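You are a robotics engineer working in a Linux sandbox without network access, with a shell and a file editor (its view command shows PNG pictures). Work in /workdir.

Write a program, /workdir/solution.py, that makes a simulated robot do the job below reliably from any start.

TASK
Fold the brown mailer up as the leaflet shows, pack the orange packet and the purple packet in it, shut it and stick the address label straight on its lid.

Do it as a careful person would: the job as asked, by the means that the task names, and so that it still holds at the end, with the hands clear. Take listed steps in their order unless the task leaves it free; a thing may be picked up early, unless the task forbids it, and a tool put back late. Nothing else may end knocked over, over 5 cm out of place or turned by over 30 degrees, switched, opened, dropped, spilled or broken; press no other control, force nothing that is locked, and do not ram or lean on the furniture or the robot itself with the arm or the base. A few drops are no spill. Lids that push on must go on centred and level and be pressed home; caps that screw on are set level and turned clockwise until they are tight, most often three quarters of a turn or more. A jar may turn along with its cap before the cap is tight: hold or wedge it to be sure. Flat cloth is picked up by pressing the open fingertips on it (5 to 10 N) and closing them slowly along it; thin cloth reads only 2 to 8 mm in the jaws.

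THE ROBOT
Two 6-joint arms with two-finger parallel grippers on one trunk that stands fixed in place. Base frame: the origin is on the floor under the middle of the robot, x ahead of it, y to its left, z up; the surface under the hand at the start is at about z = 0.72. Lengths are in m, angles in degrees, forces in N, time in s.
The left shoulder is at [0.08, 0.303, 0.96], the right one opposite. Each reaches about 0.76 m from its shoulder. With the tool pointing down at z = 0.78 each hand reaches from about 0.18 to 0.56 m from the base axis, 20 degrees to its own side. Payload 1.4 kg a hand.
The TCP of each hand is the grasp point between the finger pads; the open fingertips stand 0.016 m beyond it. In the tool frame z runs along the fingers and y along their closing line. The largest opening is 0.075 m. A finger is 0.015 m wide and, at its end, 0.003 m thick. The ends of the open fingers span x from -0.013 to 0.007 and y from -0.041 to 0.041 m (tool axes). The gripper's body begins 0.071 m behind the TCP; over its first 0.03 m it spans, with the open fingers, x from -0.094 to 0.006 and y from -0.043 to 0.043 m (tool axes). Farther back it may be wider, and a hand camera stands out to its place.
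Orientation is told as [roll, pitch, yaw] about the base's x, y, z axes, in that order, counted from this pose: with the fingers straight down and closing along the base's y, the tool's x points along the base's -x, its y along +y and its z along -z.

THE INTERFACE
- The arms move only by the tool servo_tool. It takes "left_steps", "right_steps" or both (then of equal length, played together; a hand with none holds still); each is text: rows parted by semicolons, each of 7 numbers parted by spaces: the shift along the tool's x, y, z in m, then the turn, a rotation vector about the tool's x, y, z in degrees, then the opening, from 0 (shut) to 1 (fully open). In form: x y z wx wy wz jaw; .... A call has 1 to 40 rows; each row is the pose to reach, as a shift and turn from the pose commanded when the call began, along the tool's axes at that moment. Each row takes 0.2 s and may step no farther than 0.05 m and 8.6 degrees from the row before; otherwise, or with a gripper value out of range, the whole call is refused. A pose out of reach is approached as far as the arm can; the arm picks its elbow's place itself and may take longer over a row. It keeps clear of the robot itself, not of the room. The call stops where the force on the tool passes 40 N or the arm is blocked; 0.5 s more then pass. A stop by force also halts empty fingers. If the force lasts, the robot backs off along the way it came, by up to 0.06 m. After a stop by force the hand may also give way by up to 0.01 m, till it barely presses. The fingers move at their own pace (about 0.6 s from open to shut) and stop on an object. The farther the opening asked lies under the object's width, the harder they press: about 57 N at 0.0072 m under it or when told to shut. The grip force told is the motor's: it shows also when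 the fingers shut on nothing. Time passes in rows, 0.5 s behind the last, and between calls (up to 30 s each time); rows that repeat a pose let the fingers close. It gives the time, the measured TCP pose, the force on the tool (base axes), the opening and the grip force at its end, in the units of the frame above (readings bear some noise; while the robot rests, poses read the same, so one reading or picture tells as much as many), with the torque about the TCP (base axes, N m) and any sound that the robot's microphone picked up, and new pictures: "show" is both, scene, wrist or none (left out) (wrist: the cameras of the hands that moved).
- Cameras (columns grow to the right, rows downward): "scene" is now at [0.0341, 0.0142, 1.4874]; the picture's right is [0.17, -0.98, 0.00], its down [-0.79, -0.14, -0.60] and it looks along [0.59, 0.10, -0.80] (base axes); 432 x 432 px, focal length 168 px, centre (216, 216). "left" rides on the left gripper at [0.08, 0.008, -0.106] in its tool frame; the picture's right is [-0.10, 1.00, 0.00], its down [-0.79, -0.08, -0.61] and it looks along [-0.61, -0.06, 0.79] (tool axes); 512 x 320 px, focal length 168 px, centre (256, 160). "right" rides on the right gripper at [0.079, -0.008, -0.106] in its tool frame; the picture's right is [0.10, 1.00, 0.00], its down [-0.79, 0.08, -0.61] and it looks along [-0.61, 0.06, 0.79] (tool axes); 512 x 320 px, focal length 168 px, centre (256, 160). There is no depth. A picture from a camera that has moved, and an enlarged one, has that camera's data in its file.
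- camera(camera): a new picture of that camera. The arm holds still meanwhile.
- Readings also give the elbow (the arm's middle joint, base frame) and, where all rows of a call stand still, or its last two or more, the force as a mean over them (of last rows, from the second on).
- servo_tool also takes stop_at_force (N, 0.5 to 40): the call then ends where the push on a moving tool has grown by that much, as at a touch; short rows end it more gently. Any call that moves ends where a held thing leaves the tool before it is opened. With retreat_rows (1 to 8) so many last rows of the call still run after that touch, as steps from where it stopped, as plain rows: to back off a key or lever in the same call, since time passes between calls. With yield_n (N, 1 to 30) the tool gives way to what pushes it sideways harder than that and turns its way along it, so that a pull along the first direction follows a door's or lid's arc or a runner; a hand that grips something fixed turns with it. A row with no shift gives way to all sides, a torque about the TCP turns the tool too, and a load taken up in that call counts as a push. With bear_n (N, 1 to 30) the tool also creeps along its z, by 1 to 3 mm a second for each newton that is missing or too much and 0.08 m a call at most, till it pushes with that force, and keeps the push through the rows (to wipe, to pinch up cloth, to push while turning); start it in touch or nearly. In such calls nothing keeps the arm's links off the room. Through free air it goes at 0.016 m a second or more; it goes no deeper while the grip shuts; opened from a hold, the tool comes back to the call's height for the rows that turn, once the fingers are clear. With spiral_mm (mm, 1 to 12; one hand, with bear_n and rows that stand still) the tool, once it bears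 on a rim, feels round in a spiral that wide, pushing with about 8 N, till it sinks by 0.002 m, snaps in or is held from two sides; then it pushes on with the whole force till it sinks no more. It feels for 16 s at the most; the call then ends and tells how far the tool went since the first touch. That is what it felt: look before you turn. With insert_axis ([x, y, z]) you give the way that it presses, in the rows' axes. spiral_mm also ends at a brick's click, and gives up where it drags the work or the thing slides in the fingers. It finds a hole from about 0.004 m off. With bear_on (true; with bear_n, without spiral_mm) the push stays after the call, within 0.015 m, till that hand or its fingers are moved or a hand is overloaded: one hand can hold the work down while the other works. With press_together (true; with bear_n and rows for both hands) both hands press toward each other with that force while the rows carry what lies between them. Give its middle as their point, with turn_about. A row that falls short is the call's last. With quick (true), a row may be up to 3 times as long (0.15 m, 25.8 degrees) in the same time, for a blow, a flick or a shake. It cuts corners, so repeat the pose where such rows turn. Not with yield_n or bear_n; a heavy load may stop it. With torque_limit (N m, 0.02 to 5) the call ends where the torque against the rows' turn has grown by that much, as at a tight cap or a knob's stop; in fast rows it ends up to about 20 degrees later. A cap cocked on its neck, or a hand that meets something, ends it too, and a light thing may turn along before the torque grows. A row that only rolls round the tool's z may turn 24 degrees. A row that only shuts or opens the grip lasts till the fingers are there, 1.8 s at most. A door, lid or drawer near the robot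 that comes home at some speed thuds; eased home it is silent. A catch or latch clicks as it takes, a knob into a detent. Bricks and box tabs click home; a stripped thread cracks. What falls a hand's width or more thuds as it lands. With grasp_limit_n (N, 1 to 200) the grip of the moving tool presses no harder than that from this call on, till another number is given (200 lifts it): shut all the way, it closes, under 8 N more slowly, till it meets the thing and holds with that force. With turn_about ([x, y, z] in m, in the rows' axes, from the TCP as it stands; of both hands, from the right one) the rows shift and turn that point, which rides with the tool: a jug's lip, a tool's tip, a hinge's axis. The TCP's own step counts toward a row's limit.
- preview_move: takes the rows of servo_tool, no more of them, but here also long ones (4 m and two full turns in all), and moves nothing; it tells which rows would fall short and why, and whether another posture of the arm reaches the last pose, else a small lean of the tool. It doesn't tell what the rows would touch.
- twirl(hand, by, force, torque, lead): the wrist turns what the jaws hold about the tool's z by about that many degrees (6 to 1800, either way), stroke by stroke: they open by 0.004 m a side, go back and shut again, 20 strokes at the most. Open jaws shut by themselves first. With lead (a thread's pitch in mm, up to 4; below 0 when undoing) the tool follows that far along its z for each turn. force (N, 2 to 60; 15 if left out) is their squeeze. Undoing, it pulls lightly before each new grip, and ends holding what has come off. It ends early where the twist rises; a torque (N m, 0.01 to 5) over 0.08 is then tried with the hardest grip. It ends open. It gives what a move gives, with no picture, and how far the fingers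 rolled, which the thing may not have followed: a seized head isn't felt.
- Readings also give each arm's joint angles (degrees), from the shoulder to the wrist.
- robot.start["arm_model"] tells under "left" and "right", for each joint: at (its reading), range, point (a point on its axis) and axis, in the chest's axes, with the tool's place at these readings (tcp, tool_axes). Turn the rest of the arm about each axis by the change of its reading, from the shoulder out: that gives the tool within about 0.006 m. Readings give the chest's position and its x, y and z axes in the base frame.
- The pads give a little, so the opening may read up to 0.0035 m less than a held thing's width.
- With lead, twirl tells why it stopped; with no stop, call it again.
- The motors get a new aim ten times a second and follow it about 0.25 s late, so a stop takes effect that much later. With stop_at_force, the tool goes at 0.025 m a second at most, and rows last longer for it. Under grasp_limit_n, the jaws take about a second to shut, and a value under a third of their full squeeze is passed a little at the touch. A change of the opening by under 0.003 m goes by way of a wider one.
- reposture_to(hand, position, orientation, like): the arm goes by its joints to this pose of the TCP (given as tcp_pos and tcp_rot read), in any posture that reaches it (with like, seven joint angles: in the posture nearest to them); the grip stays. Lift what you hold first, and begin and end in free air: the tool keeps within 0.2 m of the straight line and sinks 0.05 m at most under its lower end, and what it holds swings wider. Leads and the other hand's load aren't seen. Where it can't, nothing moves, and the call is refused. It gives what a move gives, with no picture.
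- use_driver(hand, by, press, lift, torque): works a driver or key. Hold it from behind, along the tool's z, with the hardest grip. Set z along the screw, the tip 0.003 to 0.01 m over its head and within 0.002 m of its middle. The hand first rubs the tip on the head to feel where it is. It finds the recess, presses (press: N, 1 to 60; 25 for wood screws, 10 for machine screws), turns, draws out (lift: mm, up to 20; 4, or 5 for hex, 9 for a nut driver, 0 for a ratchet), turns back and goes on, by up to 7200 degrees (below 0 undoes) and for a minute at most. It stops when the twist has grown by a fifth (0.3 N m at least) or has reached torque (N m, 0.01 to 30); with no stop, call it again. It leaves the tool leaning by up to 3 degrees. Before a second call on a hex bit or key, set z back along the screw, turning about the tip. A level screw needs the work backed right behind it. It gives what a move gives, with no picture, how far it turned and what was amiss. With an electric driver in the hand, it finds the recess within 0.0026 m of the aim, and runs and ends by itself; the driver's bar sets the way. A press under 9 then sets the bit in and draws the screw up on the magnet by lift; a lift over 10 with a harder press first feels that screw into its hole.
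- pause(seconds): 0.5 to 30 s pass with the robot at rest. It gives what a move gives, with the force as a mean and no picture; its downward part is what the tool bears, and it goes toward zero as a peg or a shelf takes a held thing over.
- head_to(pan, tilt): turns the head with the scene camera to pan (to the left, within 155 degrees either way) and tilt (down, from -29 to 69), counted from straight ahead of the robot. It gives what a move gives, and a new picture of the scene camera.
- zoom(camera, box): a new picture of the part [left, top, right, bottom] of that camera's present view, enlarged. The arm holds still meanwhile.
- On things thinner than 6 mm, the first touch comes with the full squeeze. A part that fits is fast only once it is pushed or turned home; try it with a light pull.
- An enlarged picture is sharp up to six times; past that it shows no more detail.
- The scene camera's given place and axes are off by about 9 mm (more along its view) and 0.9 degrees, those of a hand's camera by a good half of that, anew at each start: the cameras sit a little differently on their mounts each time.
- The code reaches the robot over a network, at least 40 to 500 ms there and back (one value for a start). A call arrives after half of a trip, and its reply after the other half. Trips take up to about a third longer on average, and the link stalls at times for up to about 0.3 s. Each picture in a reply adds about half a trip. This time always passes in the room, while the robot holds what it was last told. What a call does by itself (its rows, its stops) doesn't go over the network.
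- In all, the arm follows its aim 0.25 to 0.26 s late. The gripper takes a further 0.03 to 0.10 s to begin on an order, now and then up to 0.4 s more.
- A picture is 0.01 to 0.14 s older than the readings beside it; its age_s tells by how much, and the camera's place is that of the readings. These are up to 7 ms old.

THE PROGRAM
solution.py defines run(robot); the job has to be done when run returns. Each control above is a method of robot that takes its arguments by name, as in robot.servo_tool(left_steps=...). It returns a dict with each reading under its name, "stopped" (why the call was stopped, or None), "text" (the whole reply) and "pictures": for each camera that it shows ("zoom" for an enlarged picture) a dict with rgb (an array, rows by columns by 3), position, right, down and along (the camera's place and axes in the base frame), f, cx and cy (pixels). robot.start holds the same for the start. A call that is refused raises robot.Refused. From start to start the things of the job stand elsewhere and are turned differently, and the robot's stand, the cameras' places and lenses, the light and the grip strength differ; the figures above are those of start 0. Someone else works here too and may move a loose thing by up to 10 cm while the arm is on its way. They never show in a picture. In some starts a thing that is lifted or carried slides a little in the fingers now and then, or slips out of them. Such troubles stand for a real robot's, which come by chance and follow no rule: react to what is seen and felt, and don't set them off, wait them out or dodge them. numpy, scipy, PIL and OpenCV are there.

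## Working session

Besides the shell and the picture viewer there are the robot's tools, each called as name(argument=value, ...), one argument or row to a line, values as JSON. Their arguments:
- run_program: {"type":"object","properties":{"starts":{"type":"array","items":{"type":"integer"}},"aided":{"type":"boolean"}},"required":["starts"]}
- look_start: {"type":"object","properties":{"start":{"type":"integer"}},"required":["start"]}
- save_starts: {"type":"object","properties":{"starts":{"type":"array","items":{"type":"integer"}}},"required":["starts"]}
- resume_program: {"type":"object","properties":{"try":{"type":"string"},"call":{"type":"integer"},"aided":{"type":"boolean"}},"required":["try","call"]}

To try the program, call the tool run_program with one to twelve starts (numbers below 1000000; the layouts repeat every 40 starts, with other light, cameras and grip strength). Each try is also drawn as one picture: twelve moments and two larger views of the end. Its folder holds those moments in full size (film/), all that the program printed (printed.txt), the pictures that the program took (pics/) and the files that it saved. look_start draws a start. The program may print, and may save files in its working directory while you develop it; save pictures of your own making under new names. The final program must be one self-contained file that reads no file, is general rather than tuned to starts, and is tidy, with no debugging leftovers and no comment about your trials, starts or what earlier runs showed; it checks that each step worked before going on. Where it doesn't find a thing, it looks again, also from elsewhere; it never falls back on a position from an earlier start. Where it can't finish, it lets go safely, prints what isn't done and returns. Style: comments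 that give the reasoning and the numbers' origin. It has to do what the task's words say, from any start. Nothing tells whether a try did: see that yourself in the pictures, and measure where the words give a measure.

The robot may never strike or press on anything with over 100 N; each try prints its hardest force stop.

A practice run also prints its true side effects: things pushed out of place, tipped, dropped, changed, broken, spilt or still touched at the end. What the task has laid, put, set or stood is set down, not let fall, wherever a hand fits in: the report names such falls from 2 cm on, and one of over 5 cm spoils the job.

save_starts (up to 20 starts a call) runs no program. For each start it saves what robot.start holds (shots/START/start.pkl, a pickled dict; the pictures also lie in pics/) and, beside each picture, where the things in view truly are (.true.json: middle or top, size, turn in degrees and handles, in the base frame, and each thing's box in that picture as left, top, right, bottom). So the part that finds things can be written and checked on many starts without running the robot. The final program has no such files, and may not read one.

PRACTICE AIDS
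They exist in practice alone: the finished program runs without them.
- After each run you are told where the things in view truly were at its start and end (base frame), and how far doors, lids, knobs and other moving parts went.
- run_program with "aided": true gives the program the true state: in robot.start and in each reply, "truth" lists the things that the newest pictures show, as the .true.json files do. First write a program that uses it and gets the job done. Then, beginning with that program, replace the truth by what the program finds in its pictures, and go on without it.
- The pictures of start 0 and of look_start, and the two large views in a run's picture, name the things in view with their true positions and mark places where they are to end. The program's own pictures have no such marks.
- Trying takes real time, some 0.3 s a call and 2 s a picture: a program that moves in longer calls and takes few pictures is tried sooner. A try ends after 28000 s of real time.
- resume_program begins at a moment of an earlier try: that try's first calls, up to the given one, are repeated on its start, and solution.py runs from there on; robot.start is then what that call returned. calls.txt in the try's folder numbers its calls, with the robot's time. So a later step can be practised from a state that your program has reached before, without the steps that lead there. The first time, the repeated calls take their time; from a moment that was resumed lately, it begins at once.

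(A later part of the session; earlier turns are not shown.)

```bash
cd /workdir && wc -l src/* && cat src/76_sides.py && cat dev/x_seat.py
```

```text
   118 src/10_geometry.py
    70 src/20_kinematics.py
   152 src/30_vision.py
    62 src/40_blank.py
   204 src/45_panels.py
   197 src/50_rig.py
    75 src/60_calibrate.py
    97 src/65_things.py
   127 src/70_bench.py
   170 src/71_placing.py
   220 src/72_walls.py
    48 src/74_ears.py
   160 src/76_sides.py
    28 src/78_flaps.py
    82 src/80_packets.py
    90 src/85_lid.py
   125 src/88_label.py
    65 src/90_job.py
  2090 total
# -------------------------------------------------------------- side walls

def side_panel(outer, bend):
    """The inner wall's pose; `bend` is that of the two creases at the wall's top together."""
    top = min(0.8 * bend, 80)
    return folded("inner", {"outer": outer, "top": top, "inner": bend - top})


def lift_inner_wall(bench, hand):
    """Push on the flat side's free edge and carry it up in an arc. With 5 to 8 N that breaks the top
    crease; less would break the outer one, and more the inner one. Returns whether it has."""
    def on_edge(outer, bend, clear=0.0, force=0.0, up=0.0):
        axes = stance(90, np.interp(outer + bend, (0, 12, 50), (3, 2, -22)), -23)
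        return placed(side_panel(outer, bend) @ (197.7 + clear, -10, 0) + (level + up) * Z, axes, flank(1, 0)), 0, -force * X

    level = 0.0
    for attempt in range(4):
        bench.go({hand: [on_edge(0, 0, 8, up=z) for z in (50, 7)]})
        bench.go({hand: [on_edge(0, 0, 8, up=-3 - level)]}, 2)
        level += bench.tip(hand).p[2] - on_edge(0, 0)[0].p[2] - 0.2 * attempt
        bench.go({hand: [on_edge(0, 0, 8)] + [on_edge(0, 0, -2, 7, up) for up in (0, 0, -2)]}, 6)
        if bench.tip(hand).p[0] < 190:
            continue
        # At first the tip reaches no lower than the card, and would soon slip off it. After a short
        # lift the edge stays 2 mm above the table, and the tip gets a hold that lasts.
        bench.go({hand: [on_edge(1, 6, 0, 7), on_edge(1, 4, 0, 4), on_edge(1, 3, 0, 1), on_edge(1, 2, 5), on_edge(0, 0, 6, up=-1),
                         on_edge(0, 0, 5), on_edge(0, 0, -2, 7), on_edge(0, 0, -2, 7)]}, 5)
        bench.go({hand: [on_edge(o, b, 0, f) for o, b, f in ((2, 8, 7), (6, 20, 7), (8, 30, 7), (8, 45, 7), (8, 58, 5))]}, 8, rest=10)
        # A tip that has slipped off the edge has run on to where it was aimed.
        held = np.linalg.norm(bench.rig.tip(hand).p - bench.rig.aim(hand).p) > 5
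        bench.go({hand: [on_edge(8, 58, 15)]})
        if held:
            return True
    bench.go({hand: [ASIDE]})
    return False


def carry_side_up(bench, hand):
    """Take the lifted inner wall in the jaws, and pull the outer wall upright by it."""
    def astride(bend, depth, opening, clear=0.0):
        """The outer finger's pad on the free edge, `depth` up from its tip."""
        return placed(side_panel(0, bend) @ (197.7 + clear, -10, 0), stance(90, 0, -24), (0, -opening / 2, -depth)), opening

    def gripping(outer, bend, depth=23):
        axes = stance(90, 90 - outer - bend, np.interp(outer, (0, 45, 90), (-24, -31, -34)))
        return placed(side_panel(outer, bend) @ (197.7, -10, CARD / 2), axes, (0, 0, -depth))

    end = gripping(0, 90, 20)
    bench.go({hand: [astride(40, 0, 50, 25), astride(18, 14, 70, 10)]})
    bench.go({hand: [(*astride(b, 14, w), -2 * X) for b, w in ((18, 66), (32, 60), (46, 50), (60, 40), (75, 26))]
              + [astride(90, 20, 10)]}, 8)
    bench.go({hand: [end]}, rest=3)
    if bench.rig.width(hand) > 1:
        bench.go({hand: [(gripping(o, 90 - 0.88 * o), 0, 3 * np.array((-sin(o), 0, cos(o))))
                         for o in range(15, 91, 15)]}, 8, rest=15)
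        end = gripping(45, 45)
        bench.go({hand: [gripping(68, 32), end]}, 12)
    bench.go({hand: [(end, 20), (end, 20), (end.shifted(35 * Z), 20), ASIDE.shifted(20 * Z)]}, 12)


def raise_side(bench, hand):
    hold_floor(bench, OTHER[hand])
    side = bench.side(hand)
    for _ in attempts(5, f"the {hand} side wall does not come up"):
        if side["outer"] > 28:
            break
        if side["top"] + side["inner"] > 18 or lift_inner_wall(bench, hand):
            carry_side_up(bench, hand)
        side = bench.look(hand, {"outer": 48, "top": 36, "inner": 3})


def right_walls(bench, hand):
    """The side only rolls over ears that stand level, and only past a wing that is behind it."""
    def at_front(y, z):
        return Pose((68, y, z), stance(180, 35, -12))

    def behind_wing(x, y, z):
        return placed((x, y, z), stance(85, 12, -8), front_edge(0))

    def at_wing(y):
        return placed((108, y, 130), stance(150, 20, -35), flank(-1, 0))

    high = ASIDE.shifted(20 * Z)
    for attempt in range(4):
        side = bench.side(hand)
        wing = folded("wing", side) @ (108, 180, CARD)
        if side["front"] < 85 - attempt:
            bench.go({hand: [at_front(-95, 110), at_front(-95, 42)]})
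            bench.go({hand: [(at_front(-56, 42), 0, 2 * Y)] * 2 + [at_front(-95, 42)]}, 8)
            bench.go({hand: [at_front(-95, 110), high]})
        elif side["back"] > 83 and wing[1] > 51:
            break
        if side["back"] <= 83:
            far = wing[1] + 22
            bench.go({hand: [behind_wing(150, 40, 175), behind_wing(86, far, 175), behind_wing(86, far, 118)]})
            bench.go({hand: [(behind_wing(86, 49 - 2 * attempt, 122), 0, -1.5 * Y)] * 4 + [behind_wing(86, 78, 122)]}, 8)
            bench.go({hand: [behind_wing(100, 78, 180), behind_wing(150, 40, 180), high]})
        elif wing[1] <= 51:
            bench.go({hand: [at_wing(10), at_wing(30)]})
            bench.go({hand: [at_wing(52 + 2 * attempt)] * 2 + [at_wing(20)]}, 5)
            bench.go({hand: [high]})
        bench.look(hand, {"front": 88, "back": 86})


def roll_over(bench, hand):
    """Roll the side over the ears, and pinch the double wall until its tabs sink into their slots."""
    def on_inner(outer, bend, out, opening=0.0):
        """The inner finger's tip on the inner wall's outer face, 10 mm from its free edge."""
        corner = np.interp(outer + bend, (150, 210), (3.3, 0))
        return placed(side_panel(outer, bend) @ (187.7, -12, 0), stance(90, out, -33), (0, opening / 2 + corner, 0))

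    def astride(opening):
        """The outer pad where the outer wall's face belongs. The double wall is 10 mm thick."""
        return Pose((84.7 - max(opening, 10) / 2, y, z - 3), stance(90, 0, -33)), opening

    clicks, side = bench.rig.clicks, bench.side(hand)
    if side["outer"] + side["top"] + side["inner"] < 125:
        rest = min(side["outer"] - 2, 45)
        start = on_inner(rest, 90 - rest, 12).shifted(25 * X)
        bench.go({hand: [start.shifted(35 * Z), start]})
        bench.go({hand: [(on_inner(o, b, out, w), w, -2 * X) for o, b, out, w in (
            (rest, 90 - rest, 12, 0), (70, 54, 12, 25), (85, 66, 18, 58), (90, 84, 24, 74))]}, 12)
    else:
        # A side that has sprung back out lies on the ears, and the outer finger stands it up again.
        bench.go({hand: [(on_inner(90, 90, 24, 60).shifted((x, 0, z)), 60) for x, z in ((45, 50), (45, 6), (0, 6))]}, 12)
    bench.go({hand: [(on_inner(90, b, out, w), w) for b, out, w in (
        (90, 24, 60), (110, 17, 53), (135, 9, 43), (150, 4, 33))]}, 8)
    _, y, z = bench.tip(hand).p
    bench.go({hand: [astride(24)]}, 8, rest=15)
    for _ in range(2):
        # The slots give the tabs 1 mm of play, and a quick pinch would drive them right across.
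        bench.go({hand: [astride(opening) for opening in (19, 16, *np.arange(13, 5, -0.3))]})
        bench.go({hand: [astride(opening) for opening in range(6, 15)]})
        if bench.rig.clicks > clicks:
            break
    end, _ = astride(10)
    bench.go({hand: [(end, 30)] * 2 + [(end.shifted(100 * Z), 30), ASIDE.shifted(20 * Z)]}, 15)


def press_wall_top(bench, hand):
    """A wall that stays up without a click has its tabs only just in the slots."""
    top = Pose((76, -12, 56), stance(90, 0, -33))
    bench.go({hand: [top.shifted(z * Z) for z in (60, 10)]})
    bench.go({hand: [top] + [(top.shifted(-2 * Z), 0, -10 * Z)] * 3 + [top.shifted(5 * Z)]}, 6)
    bench.go({hand: [top.shifted(60 * Z), ASIDE.shifted(20 * Z)]})


def roll_side(bench, hand):
    clicks = bench.rig.clicks
    for _ in attempts(5, f"the {hand} wall's tabs do not take"):
        right_walls(bench, hand)
        roll_over(bench, hand)
        if bench.rig.clicks == clicks and bench.look(hand, {"outer": 52, "top": 45, "inner": 60})["outer"] > 80:
            press_wall_top(bench, hand)
        if bench.rig.clicks > clicks:
            break
    bench.lock(hand, {"front ear": 89, "back ear": 89, "outer": 90, "top": 82, "inner": 98})
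    bench.look()


def roll_over(bench, hand):
    def on_inner(outer, bend, out, opening=0.0):
        corner = np.interp(outer + bend, (150, 210), (3.3, 0))
        return placed(side_panel(outer, bend) @ (187.7, -12, 0), stance(90, out, -33), (0, opening / 2 + corner, 0))
    def astride(opening,dz=0):
        return Pose((84.7 - max(opening, 10) / 2, y, z - 3), stance(90, 0, -33))@Pose(dz*Z), opening
    b=bench
    def rep(*t):
        T=true_angles(b.rig);a=[T.get(hand+' '+k) for k in('outer','top','inner')]
        e=folded('inner',dict(zip(('outer','top','inner'),a)))@(201,-10,1.5)
        log(*t,'w',b.rig.width(hand),'tab',e[[0,2]],a,'B',T.get('back'),'F',T.get('front'),b.tip(hand).p[[0,2]],I_(b.box.R.T@b.rig.reply[hand+'_wrist_force']))
    clicks, side = bench.rig.clicks, bench.side(hand)
    rest = min(side["outer"] - 2, 45)
    start = on_inner(rest, 90 - rest, 12).shifted(25 * X)
    bench.go({hand: [start.shifted(35 * Z), start]})
    bench.go({hand: [(on_inner(o, b, out, w), w, -2 * X) for o, b, out, w in (
            (rest, 90 - rest, 12, 0), (70, 54, 12, 25), (85, 66, 18, 58), (90, 84, 24, 74))]}, 12)
    bench.go({hand: [(on_inner(90, b, out, w), w) for b, out, w in (
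        (90, 24, 60), (110, 17, 53), (135, 9, 43), (150, 4, 33))]}, 8)
    _, y, z = bench.tip(hand).p
    bench.go({hand: [astride(24)]}, 8, rest=15);rep('24')
    bench.go({hand: [astride(19),astride(14)]}, 8);rep('14')
    for i,w in enumerate(np.arange(13,6,-1)):
        bench.go({hand: [astride(w+.66,2*i+.66),astride(w+.33,2*i+1.33),astride(w,2*i+2)]});rep(w)
        if bench.rig.clicks > clicks: break
    raise Failed('x')
```

```bash
cd /workdir && cat src/10_geometry.py src/50_rig.py src/70_bench.py
```

```text
import re
from contextlib import suppress
from functools import cached_property
from itertools import permutations, product

import cv2
import numpy as np
from scipy.ndimage import gaussian_filter, map_coordinates
from scipy.optimize import least_squares
from scipy.spatial.transform import Rotation

MM = 0.001
TABLE_Z = 720.0                     # from the task's text
WORK_MIDDLE, WORK_REACH = np.array([(470, 0), (310, 590)])      # the part of the table that is searched
HANDS = ("left", "right")
X, Y, Z = np.eye(3)


class Failed(Exception):
    """A step could not be done, even after looking and trying again."""


def attempts(count, complaint):
    """For loops that are left once their step has worked: running out of tries is a failure."""
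    yield from range(count)
    raise Failed(complaint)


# ---------------------------------------------------------------- geometry

def sin(degrees):
    return np.sin(np.radians(degrees))


def cos(degrees):
    return np.cos(np.radians(degrees))


def atan2(y, x):
    return np.degrees(np.arctan2(y, x))


def wrap(degrees, period=360):
    return (degrees + period / 2) % period - period / 2


def unit(v):
    v = np.asarray(v, float)
    return v / np.linalg.norm(v, axis=-1, keepdims=True)


def blend(at, table):
    """Linear interpolation between the rows of a table {where: row}."""
    return np.array([np.interp(at, list(table), column) for column in zip(*table.values())])


def rx(a):
    c, s = cos(a), sin(a)
    return np.array([[1, 0, 0], [0, c, -s], [0, s, c]])


def ry(a):
    c, s = cos(a), sin(a)
    return np.array([[c, 0, s], [0, 1, 0], [-s, 0, c]])


def rz(a):
    c, s = cos(a), sin(a)
    return np.array([[c, -s, 0], [s, c, 0], [0, 0, 1]])


def turn(vector):
    """Rotation matrix of a rotation vector in degrees."""
    return cv2.Rodrigues(np.radians(np.asarray(vector, float)))[0]


def turn_vector(matrix):
    return Rotation.from_matrix(matrix).as_rotvec(degrees=True)


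class Pose:
    """A frame: its origin p, in mm like all lengths here, and its axes as the columns of R."""

    def __init__(self, p=(0, 0, 0), R=np.eye(3)):
        self.p, self.R = np.array(p, float), np.array(R, float)

    def __matmul__(self, other):
        if isinstance(other, Pose):
            return Pose(self.p + self.R @ other.p, self.R @ other.R)
        return np.asarray(other, float) @ self.R.T + self.p

    def inverse(self):
        return Pose(-self.R.T @ self.p, self.R.T)

    def shifted(self, by):
        return Pose(self.p + by, self.R)

    def toward(self, other, share):
        return Pose(self.p + share * (other.p - self.p),
                    self.R @ turn(share * turn_vector(self.R.T @ other.R)))

    @property
    def yaw(self):
        return atan2(self.R[1, 0], self.R[0, 0])


def on_table(x, y, yaw):
    return Pose((x, y, TABLE_Z), rz(yaw))


def rectangle(left, right, near, far):
    return np.array([(left, near), (right, near), (right, far), (left, far)], float)


def both_halves(half):
    return np.array(half + [(-x, y) for x, y in half[::-1]], float)


# ----------------------------------------------------------------- the rig

FULL_OPENING = 75.0


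def hand_at(p, heading, lean=0.0, toward=0.0):
    """Fingertips at p, pointing down, with the gripper's body on the `heading` side of them and
    its camera opposite; then the whole hand leant by `lean` to the side `toward`."""
    return Pose(p, turn(lean * np.array([-sin(toward), cos(toward), 0])) @ rz(heading) @ FINGERS_DOWN)


def steps_between(starts, goals, shift, angle):
    """Even steps from one (pose, opening) of each hand to the next, none over `shift` and `angle`."""
    count = 1
    for hand, (start, was) in starts.items():
        goal, opening = goals[hand]
        # The fingers need three rows for their whole way.
        count = max(count, np.linalg.norm(goal.p - start.p) / shift, abs(opening - was) / 25.01,
                    np.linalg.norm(turn_vector(start.R.T @ goal.R)) / angle)
    return [{hand: (start.toward(goals[hand][0], share), was + share * (goals[hand][1] - was))
             for hand, (start, was) in starts.items()} for share in np.linspace(0, 1, int(np.ceil(count)) + 1)[1:]]


class Arm:
    """One arm's commanded pose, and what tells its true pose from the one that it reads."""

    def __init__(self, hand):
        self.hand = hand
        self.offsets = np.zeros(6)      # true joint angles less those read
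        self.mount = None               # the camera's true pose in the tips' frame
        self.command = None
        self.in_step = True             # whether `command` is known to be the robot's own
        self.opening = FULL_OPENING

    def true(self, read):
        return forward(self.hand, inverse(self.hand, read) + self.offsets)

    def as_read(self, true):
        """The pose to ask for. Where a joint would pass its limit, the hand leans to keep the tips in place."""
        def miss(joints):
            pose = forward(self.hand, joints + self.offsets)
            return np.r_[pose.p - true.p, 0.2 * turn_vector(true.R.T @ pose.R)]

        q, limits = inverse(self.hand, true) - self.offsets, (JOINT_LOW + 1, JOINT_HIGH - 1)
        if (q != np.clip(q, *limits)).any():
            q = least_squares(miss, np.clip(q, *limits), bounds=limits, method="dogbox", max_nfev=15).x
        return forward(self.hand, q)


class Rig:
    """Both arms and the cameras, addressed in true poses of the base frame."""

    def __init__(self, robot):
        self.robot = robot
        self.reply = robot.start
        self.clicks = 0                 # how many the microphone has picked up
        self.views = {camera: Picture(data) for camera, data in robot.start["pictures"].items()}
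        self.head = None                # the scene camera's calibrated pose
        self.arms = {hand: Arm(hand) for hand in HANDS}
        for hand, arm in self.arms.items():
            arm.command = self.read(hand)
            arm.mount = arm.command.inverse() @ self.views[hand].pose

    def read(self, hand):
        roll, pitch, yaw = self.reply[hand + "_tcp_rot"]
        R = rz(yaw) @ ry(pitch) @ rx(roll) @ FINGERS_DOWN
        return Pose(np.array(self.reply[hand + "_tcp_pos"]) / MM, R) @ TCP_TO_TIP

    def tip(self, hand):
        return self.arms[hand].true(self.read(hand))

    def aim(self, hand):
        return self.arms[hand].true(self.arms[hand].command)

    def width(self, hand):
        return self.reply[hand + "_grip_width"] / MM

    def move(self, step=25.0, rest=0, left=None, right=None, **options):
        """Go through each hand's waypoints, the n-th of both together, at most `step` mm a row.

        A waypoint is a pose or (pose, opening). Returns why the robot stopped short, or None.
        """
        paths = {hand: path if isinstance(path, list) else [path]
                 for hand, path in zip(HANDS, (left, right)) if path is not None}
        here, rows = {hand: (self.aim(hand), self.arms[hand].opening) for hand in paths}, []
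        for index in range(max(map(len, paths.values()))):
            there = {hand: path[min(index, len(path) - 1)] for hand, path in paths.items()}
            there = {hand: goal if isinstance(goal, tuple) else (goal, here[hand][1]) for hand, goal in there.items()}
            rows += [{hand: (self.arms[hand].as_read(pose), opening) for hand, (pose, opening) in row.items()}
                     for row in steps_between(here, there, step, min(7.5, step))]
            here = there
        return self.play(rows + rows[-1:] * rest, options)

    def settle(self, hand, pose, opening, within=1.5):
        """Friction stops the joints short. Aim beyond `pose` by what is missing until the tips are there."""
        aim = pose
        for _ in range(4):
            self.move(8, **{hand: (aim, opening)})
            lag = pose.p - self.tip(hand).p
            if np.linalg.norm(lag) < within:
                break
            aim = aim.shifted(0.8 * lag)

    def commands(self, hands):
        return {hand: (self.arms[hand].command, self.arms[hand].opening) for hand in hands}

    def play(self, rows, options):
        overloads, still = 0, self.commands(HANDS)
        while rows:
            # The robot refuses rows of over 50 mm or 8.6 degrees, and calls of over 40 rows.
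            before = [self.commands(rows[0])] + rows
            rows = [part for start, goal in zip(before, rows) for part in steps_between(start, goal, 46, 8.4)]
            stopped = self.send({hand: [row[hand] for row in rows[:40]] for hand in rows[0]}, options)
            if not stopped:
                rows = rows[40:]
                continue
            # Card that gives way between the fingers looks to the robot like a lost load, and
            # card that snaps makes the force peak for a moment. Neither is a reason to give up.
            overloads += "left the tool" not in stopped
            if "stop_at_force" in options or overloads > 1:
                return stopped
            # A stop slackens the other hand too, which may have been holding the mailer down.
            # It has to bear on again slowly, or it would drag the mailer.
            done = int(re.search(r"stopped in row (\d+)", self.reply["text"])[1]) - 1
            rows = [still | row for row in rows[done:]]
            rows[:1] = steps_between(self.commands(HANDS), rows[0], 5, 2)
        return None

    def send(self, rows, options):
        steps = {}
        for hand, path in rows.items():
            arm = self.arms[hand]
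            back, lines = arm.command.inverse(), []
            for arm.command, arm.opening in path:
                shift = back @ arm.command @ TCP_TO_TIP.inverse()
                row = [*(shift.p + TCP_TO_TIP.p) * MM, *turn_vector(shift.R), arm.opening / FULL_OPENING]
                lines.append(" ".join(f"{value:.5f}" for value in row))
            steps[hand + "_steps"] = "; ".join(lines)
        self.reply = self.robot.servo_tool(**steps, **options)
        self.clicks += self.reply["text"].count("click")
        for hand in HANDS:
            # Rows count from the robot's own command, which stays where a cut-short move ended.
            if self.reply["stopped"] or f"{hand} hand out of reach" in self.reply["text"]:
                self.arms[hand].command, self.arms[hand].in_step = self.read(hand), False
        return self.reply["stopped"]

    def get_in_step(self, hand):
        """After a stop under load, the reading may be 10 mm from the robot's command. A move to
        a pose of the base frame, made in free air, sets that command anew."""
        if not self.arms[hand].in_step:
            self.arms[hand].command, self.arms[hand].in_step = self.read(hand), True
            position, orientation, like = (self.reply[f"{hand}_{key}"] for key in ("tcp_pos", "tcp_rot", "joint angles"))
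            with suppress(self.robot.Refused):
                self.reply = self.robot.reposture_to(hand=hand, position=position, orientation=orientation, like=like)

    def hand_picture(self, hand):
        picture = Picture(self.robot.camera(camera=hand)["pictures"][hand])
        picture.pose = self.tip(hand) @ self.arms[hand].mount
        return picture

    def aim_head(self, pan):
        self.head = Picture(self.robot.head_to(pan=pan, tilt=60)["pictures"]["scene"]).pose

    def close_up(self, points, margin, camera="scene"):
        """An enlarged picture of these points and of `margin` mm around them."""
        view, points = self.views[camera], np.reshape(points, (-1, 3))
        pose = self.tip(camera) @ self.arms[camera].mount if camera in HANDS else self.head
        pixels, size = view.project(points, pose), np.array(view.rgb.shape[1::-1])
        middle = np.clip((pixels.min(0) + pixels.max(0)) / 2, 0, size - 1)
        half = np.ptp(pixels, axis=0) / 2 + view.f * margin / np.linalg.norm(points[0] - pose.p)
        half = size * (half / size).max()
        box = np.clip([middle - half, middle + half], 0, size - 1)
        picture = Picture(self.robot.zoom(camera=camera, box=[int(v) for v in box.flat])["pictures"]["zoom"])
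        picture.pose = pose
        return picture

    def table_picture(self):
        corners = WORK_MIDDLE + rectangle(-1, 1, -1, 1) * WORK_REACH
        return self.close_up(np.insert(corners, 2, TABLE_Z, 1), 0)

    def wait(self, seconds):
        self.reply = self.robot.pause(seconds=seconds)

    def park(self, *hands):
        """Out of the scene camera's view of the work, high over everything on the table."""
        poses = {hand: hand_at((240, 455 * SIDE[hand], 950), 10 * SIDE[hand]) for hand in hands}
        self.move(40, **poses)
        for hand, pose in poses.items():
            if np.linalg.norm(self.tip(hand).p - pose.p) > 60:
                # An elbow that has flipped only comes back by way of the joints.
                self.reply = self.robot.reposture_to(
                    hand=hand, position=list(pose @ -TCP_TO_TIP.p * MM), orientation=[0, 0, 10 * SIDE[hand]],
                    like=self.robot.start[hand + "_joint angles"])
                self.arms[hand].in_step = False
            self.get_in_step(hand)


# --------------------------------------------------------------- the bench

def stance(heading, out=0.0, back=0.0):
    """A hand's axes over the mailer: see hand_at; it leans `out` toward +x and `back` toward +y."""
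    return hand_at((0, 0, 0), heading, np.hypot(out, back), atan2(back, out)).R


def placed(point, axes, spot=(0, 0, 0)):
    """The hand pose with these axes that brings `spot`, in the tips' frame, to `point`."""
    return Pose(point - axes @ spot, axes)


def flank(side, depth):
    """A spot on the outer face of a shut finger, which is 3.3 mm thick and tapers by 1 in 5."""
    return np.array([0, side * (3.3 + 0.2 * depth), -depth])


def front_edge(depth):
    return np.array([6.0, 0, -depth])


# How far, in degrees, a crease may be from where it is believed to be: lying flat or locked,
# lifted with its parent but never bent, bent earlier, and just worked on.
FIRM, FRESH, LOOSE, UNKNOWN = 0.3, 3, 5, 30
ASIDE = Pose((170, -35, 120), stance(135, 30, -12))     # where a hand waits, out of the camera's way


class Bench:
    """The mailer as last seen, and moves in its frame. These are written for the right hand and
    the right side of the mailer, and mirrored for the left."""

    def __init__(self, rig):
        self.rig = rig
        self.box = self.home = self.table = self.packets = None
        self.angles = dict.fromkeys(FOLDS, 0.0)
        self.beliefs = dict.fromkeys(FOLDS, (0.0, FIRM))
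        self.ways_out = {}

    def side(self, hand):
        """The angles of the middle panels and of those on this hand's side, by kind."""
        return {kind: self.angles[panel_name(kind, hand)] for kind in CREASES}

    def look(self, hand="right", bent=None, camera="scene"):
        """Measure the mailer's place and angles; `bent` tells where the last step should have left creases."""
        for free in set(HANDS) - set(self.ways_out):
            self.rig.get_in_step(free)
        bent = {panel_name(kind, hand): angle for kind, angle in (bent or {}).items()}
        lifted = set(bent)
        for name in FOLDS:
            if PARENT[name] in lifted:
                lifted.add(name)
                # Ears and wings may get bent by the way; the long creases of the lid do not.
                if self.beliefs[name] == (0.0, FIRM) and name not in ("lid", "tuck"):
                    self.beliefs[name] = 0.0, FRESH
        self.beliefs |= {name: (angle, UNKNOWN) for name, angle in bent.items()}
        shape, misfit = self.fit(camera, self.box, bent, 40)
        if misfit > 0.02 and camera == "scene":
            # The mailer may have been moved out of the picture, and a wide one tells where to.
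            shape, misfit = min((shape, misfit), self.fit(camera, self.fit(camera, self.box, bent, 160)[0].box, bent, 40),
                                key=lambda fitted: fitted[1])
            if misfit > 0.1:
                raise Failed("the mailer does not look as it should")
        self.angles = shape.angles
        if camera == "scene":
            self.box = shape.box
        self.beliefs |= {name: (shape.angles[name], LOOSE) for name in FOLDS if self.beliefs[name][1] > FRESH}
        return self.side(hand)

    def fit(self, camera, box, bent, margin):
        place = [*box.p[:2], box.yaw]
        expected, spread = np.array([(value, 10) for value in place] + list(self.beliefs.values())).T
        likely, before = (np.array(place + list(angles.values())) for angles in (self.angles | bent, self.angles))
        picture = self.rig.close_up(np.vstack([Shape(likely).rim(), Shape(before).rim()]), margin, camera)
        fit = Fit(picture, self.table.card_on_mat(picture), expected, spread)
        state = fit.solve(likely, before)
        return Shape(state), fit.misfit(state)

    @staticmethod
    def mirrored(hand, pose):
        flip = -SIDE[hand]
        return Pose(pose.p * (flip, 1, 1), np.diag([flip, 1, 1]) @ pose.R @ np.diag([1, flip, 1]))

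    def tip(self, hand):
        return self.mirrored(hand, self.box.inverse() @ self.rig.tip(hand))

    def waypoint(self, hand, pose, opening=0.0, force=(0, 0, 0)):
        force = self.box.R @ (np.array(force) * (-SIDE[hand], 1, 1))
        return pushing(hand, self.box @ self.mirrored(hand, pose), force), opening

    def go(self, paths, step=25.0, **options):
        """`paths` gives each hand's waypoints: a pose (fingers shut), or (pose, opening[, force])."""
        return self.rig.move(step, **options, **{
            hand: [self.waypoint(hand, *(point if isinstance(point, tuple) else (point,))) for point in path]
            for hand, path in paths.items()})

    def has_moved(self):
        """Measure the mailer's place alone."""
        before, beliefs = self.box, self.beliefs
        self.beliefs = {name: (angle, FIRM) for name, angle in self.angles.items()}
        self.look()
        self.beliefs = beliefs
        return not is_at(self.box, before, 6)

    def lock(self, hand, angles):
        for kind, angle in angles.items():
            self.angles[panel_name(kind, hand)], self.beliefs[panel_name(kind, hand)] = angle, (angle, FIRM)

    def let_go(self, hand):
        if hand in self.ways_out:
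            self.go({hand: [(self.tip(hand).shifted(3 * Z), self.rig.arms[hand].opening), *self.ways_out.pop(hand)]})
            self.rig.get_in_step(hand)

    def follow(self, hand, path, most=5.0):
        """Go through (pose, opening, force) waypoints one by one. Where the tips lag, because the
        card resists more than `force`, lean on harder, by up to `most` N."""
        axes, extra = self.box.R * (-SIDE[hand], 1, 1), np.zeros(3)
        for pose, opening, force in path:
            for _ in range(3):
                self.go({hand: [(pose, opening, force + extra)]}, 10)
                lag = pose.p - self.tip(hand).p
                # The added 1 mm per N keeps the stiff direction, along the hand, from taking all the force.
                extra += np.linalg.solve(axes.T @ give(hand, self.rig.tip(hand)) @ axes + np.eye(3), lag)
                extra *= min(1, most / (np.linalg.norm(extra) + 1e-9))
                if np.linalg.norm(lag) < 4:
                    break
```

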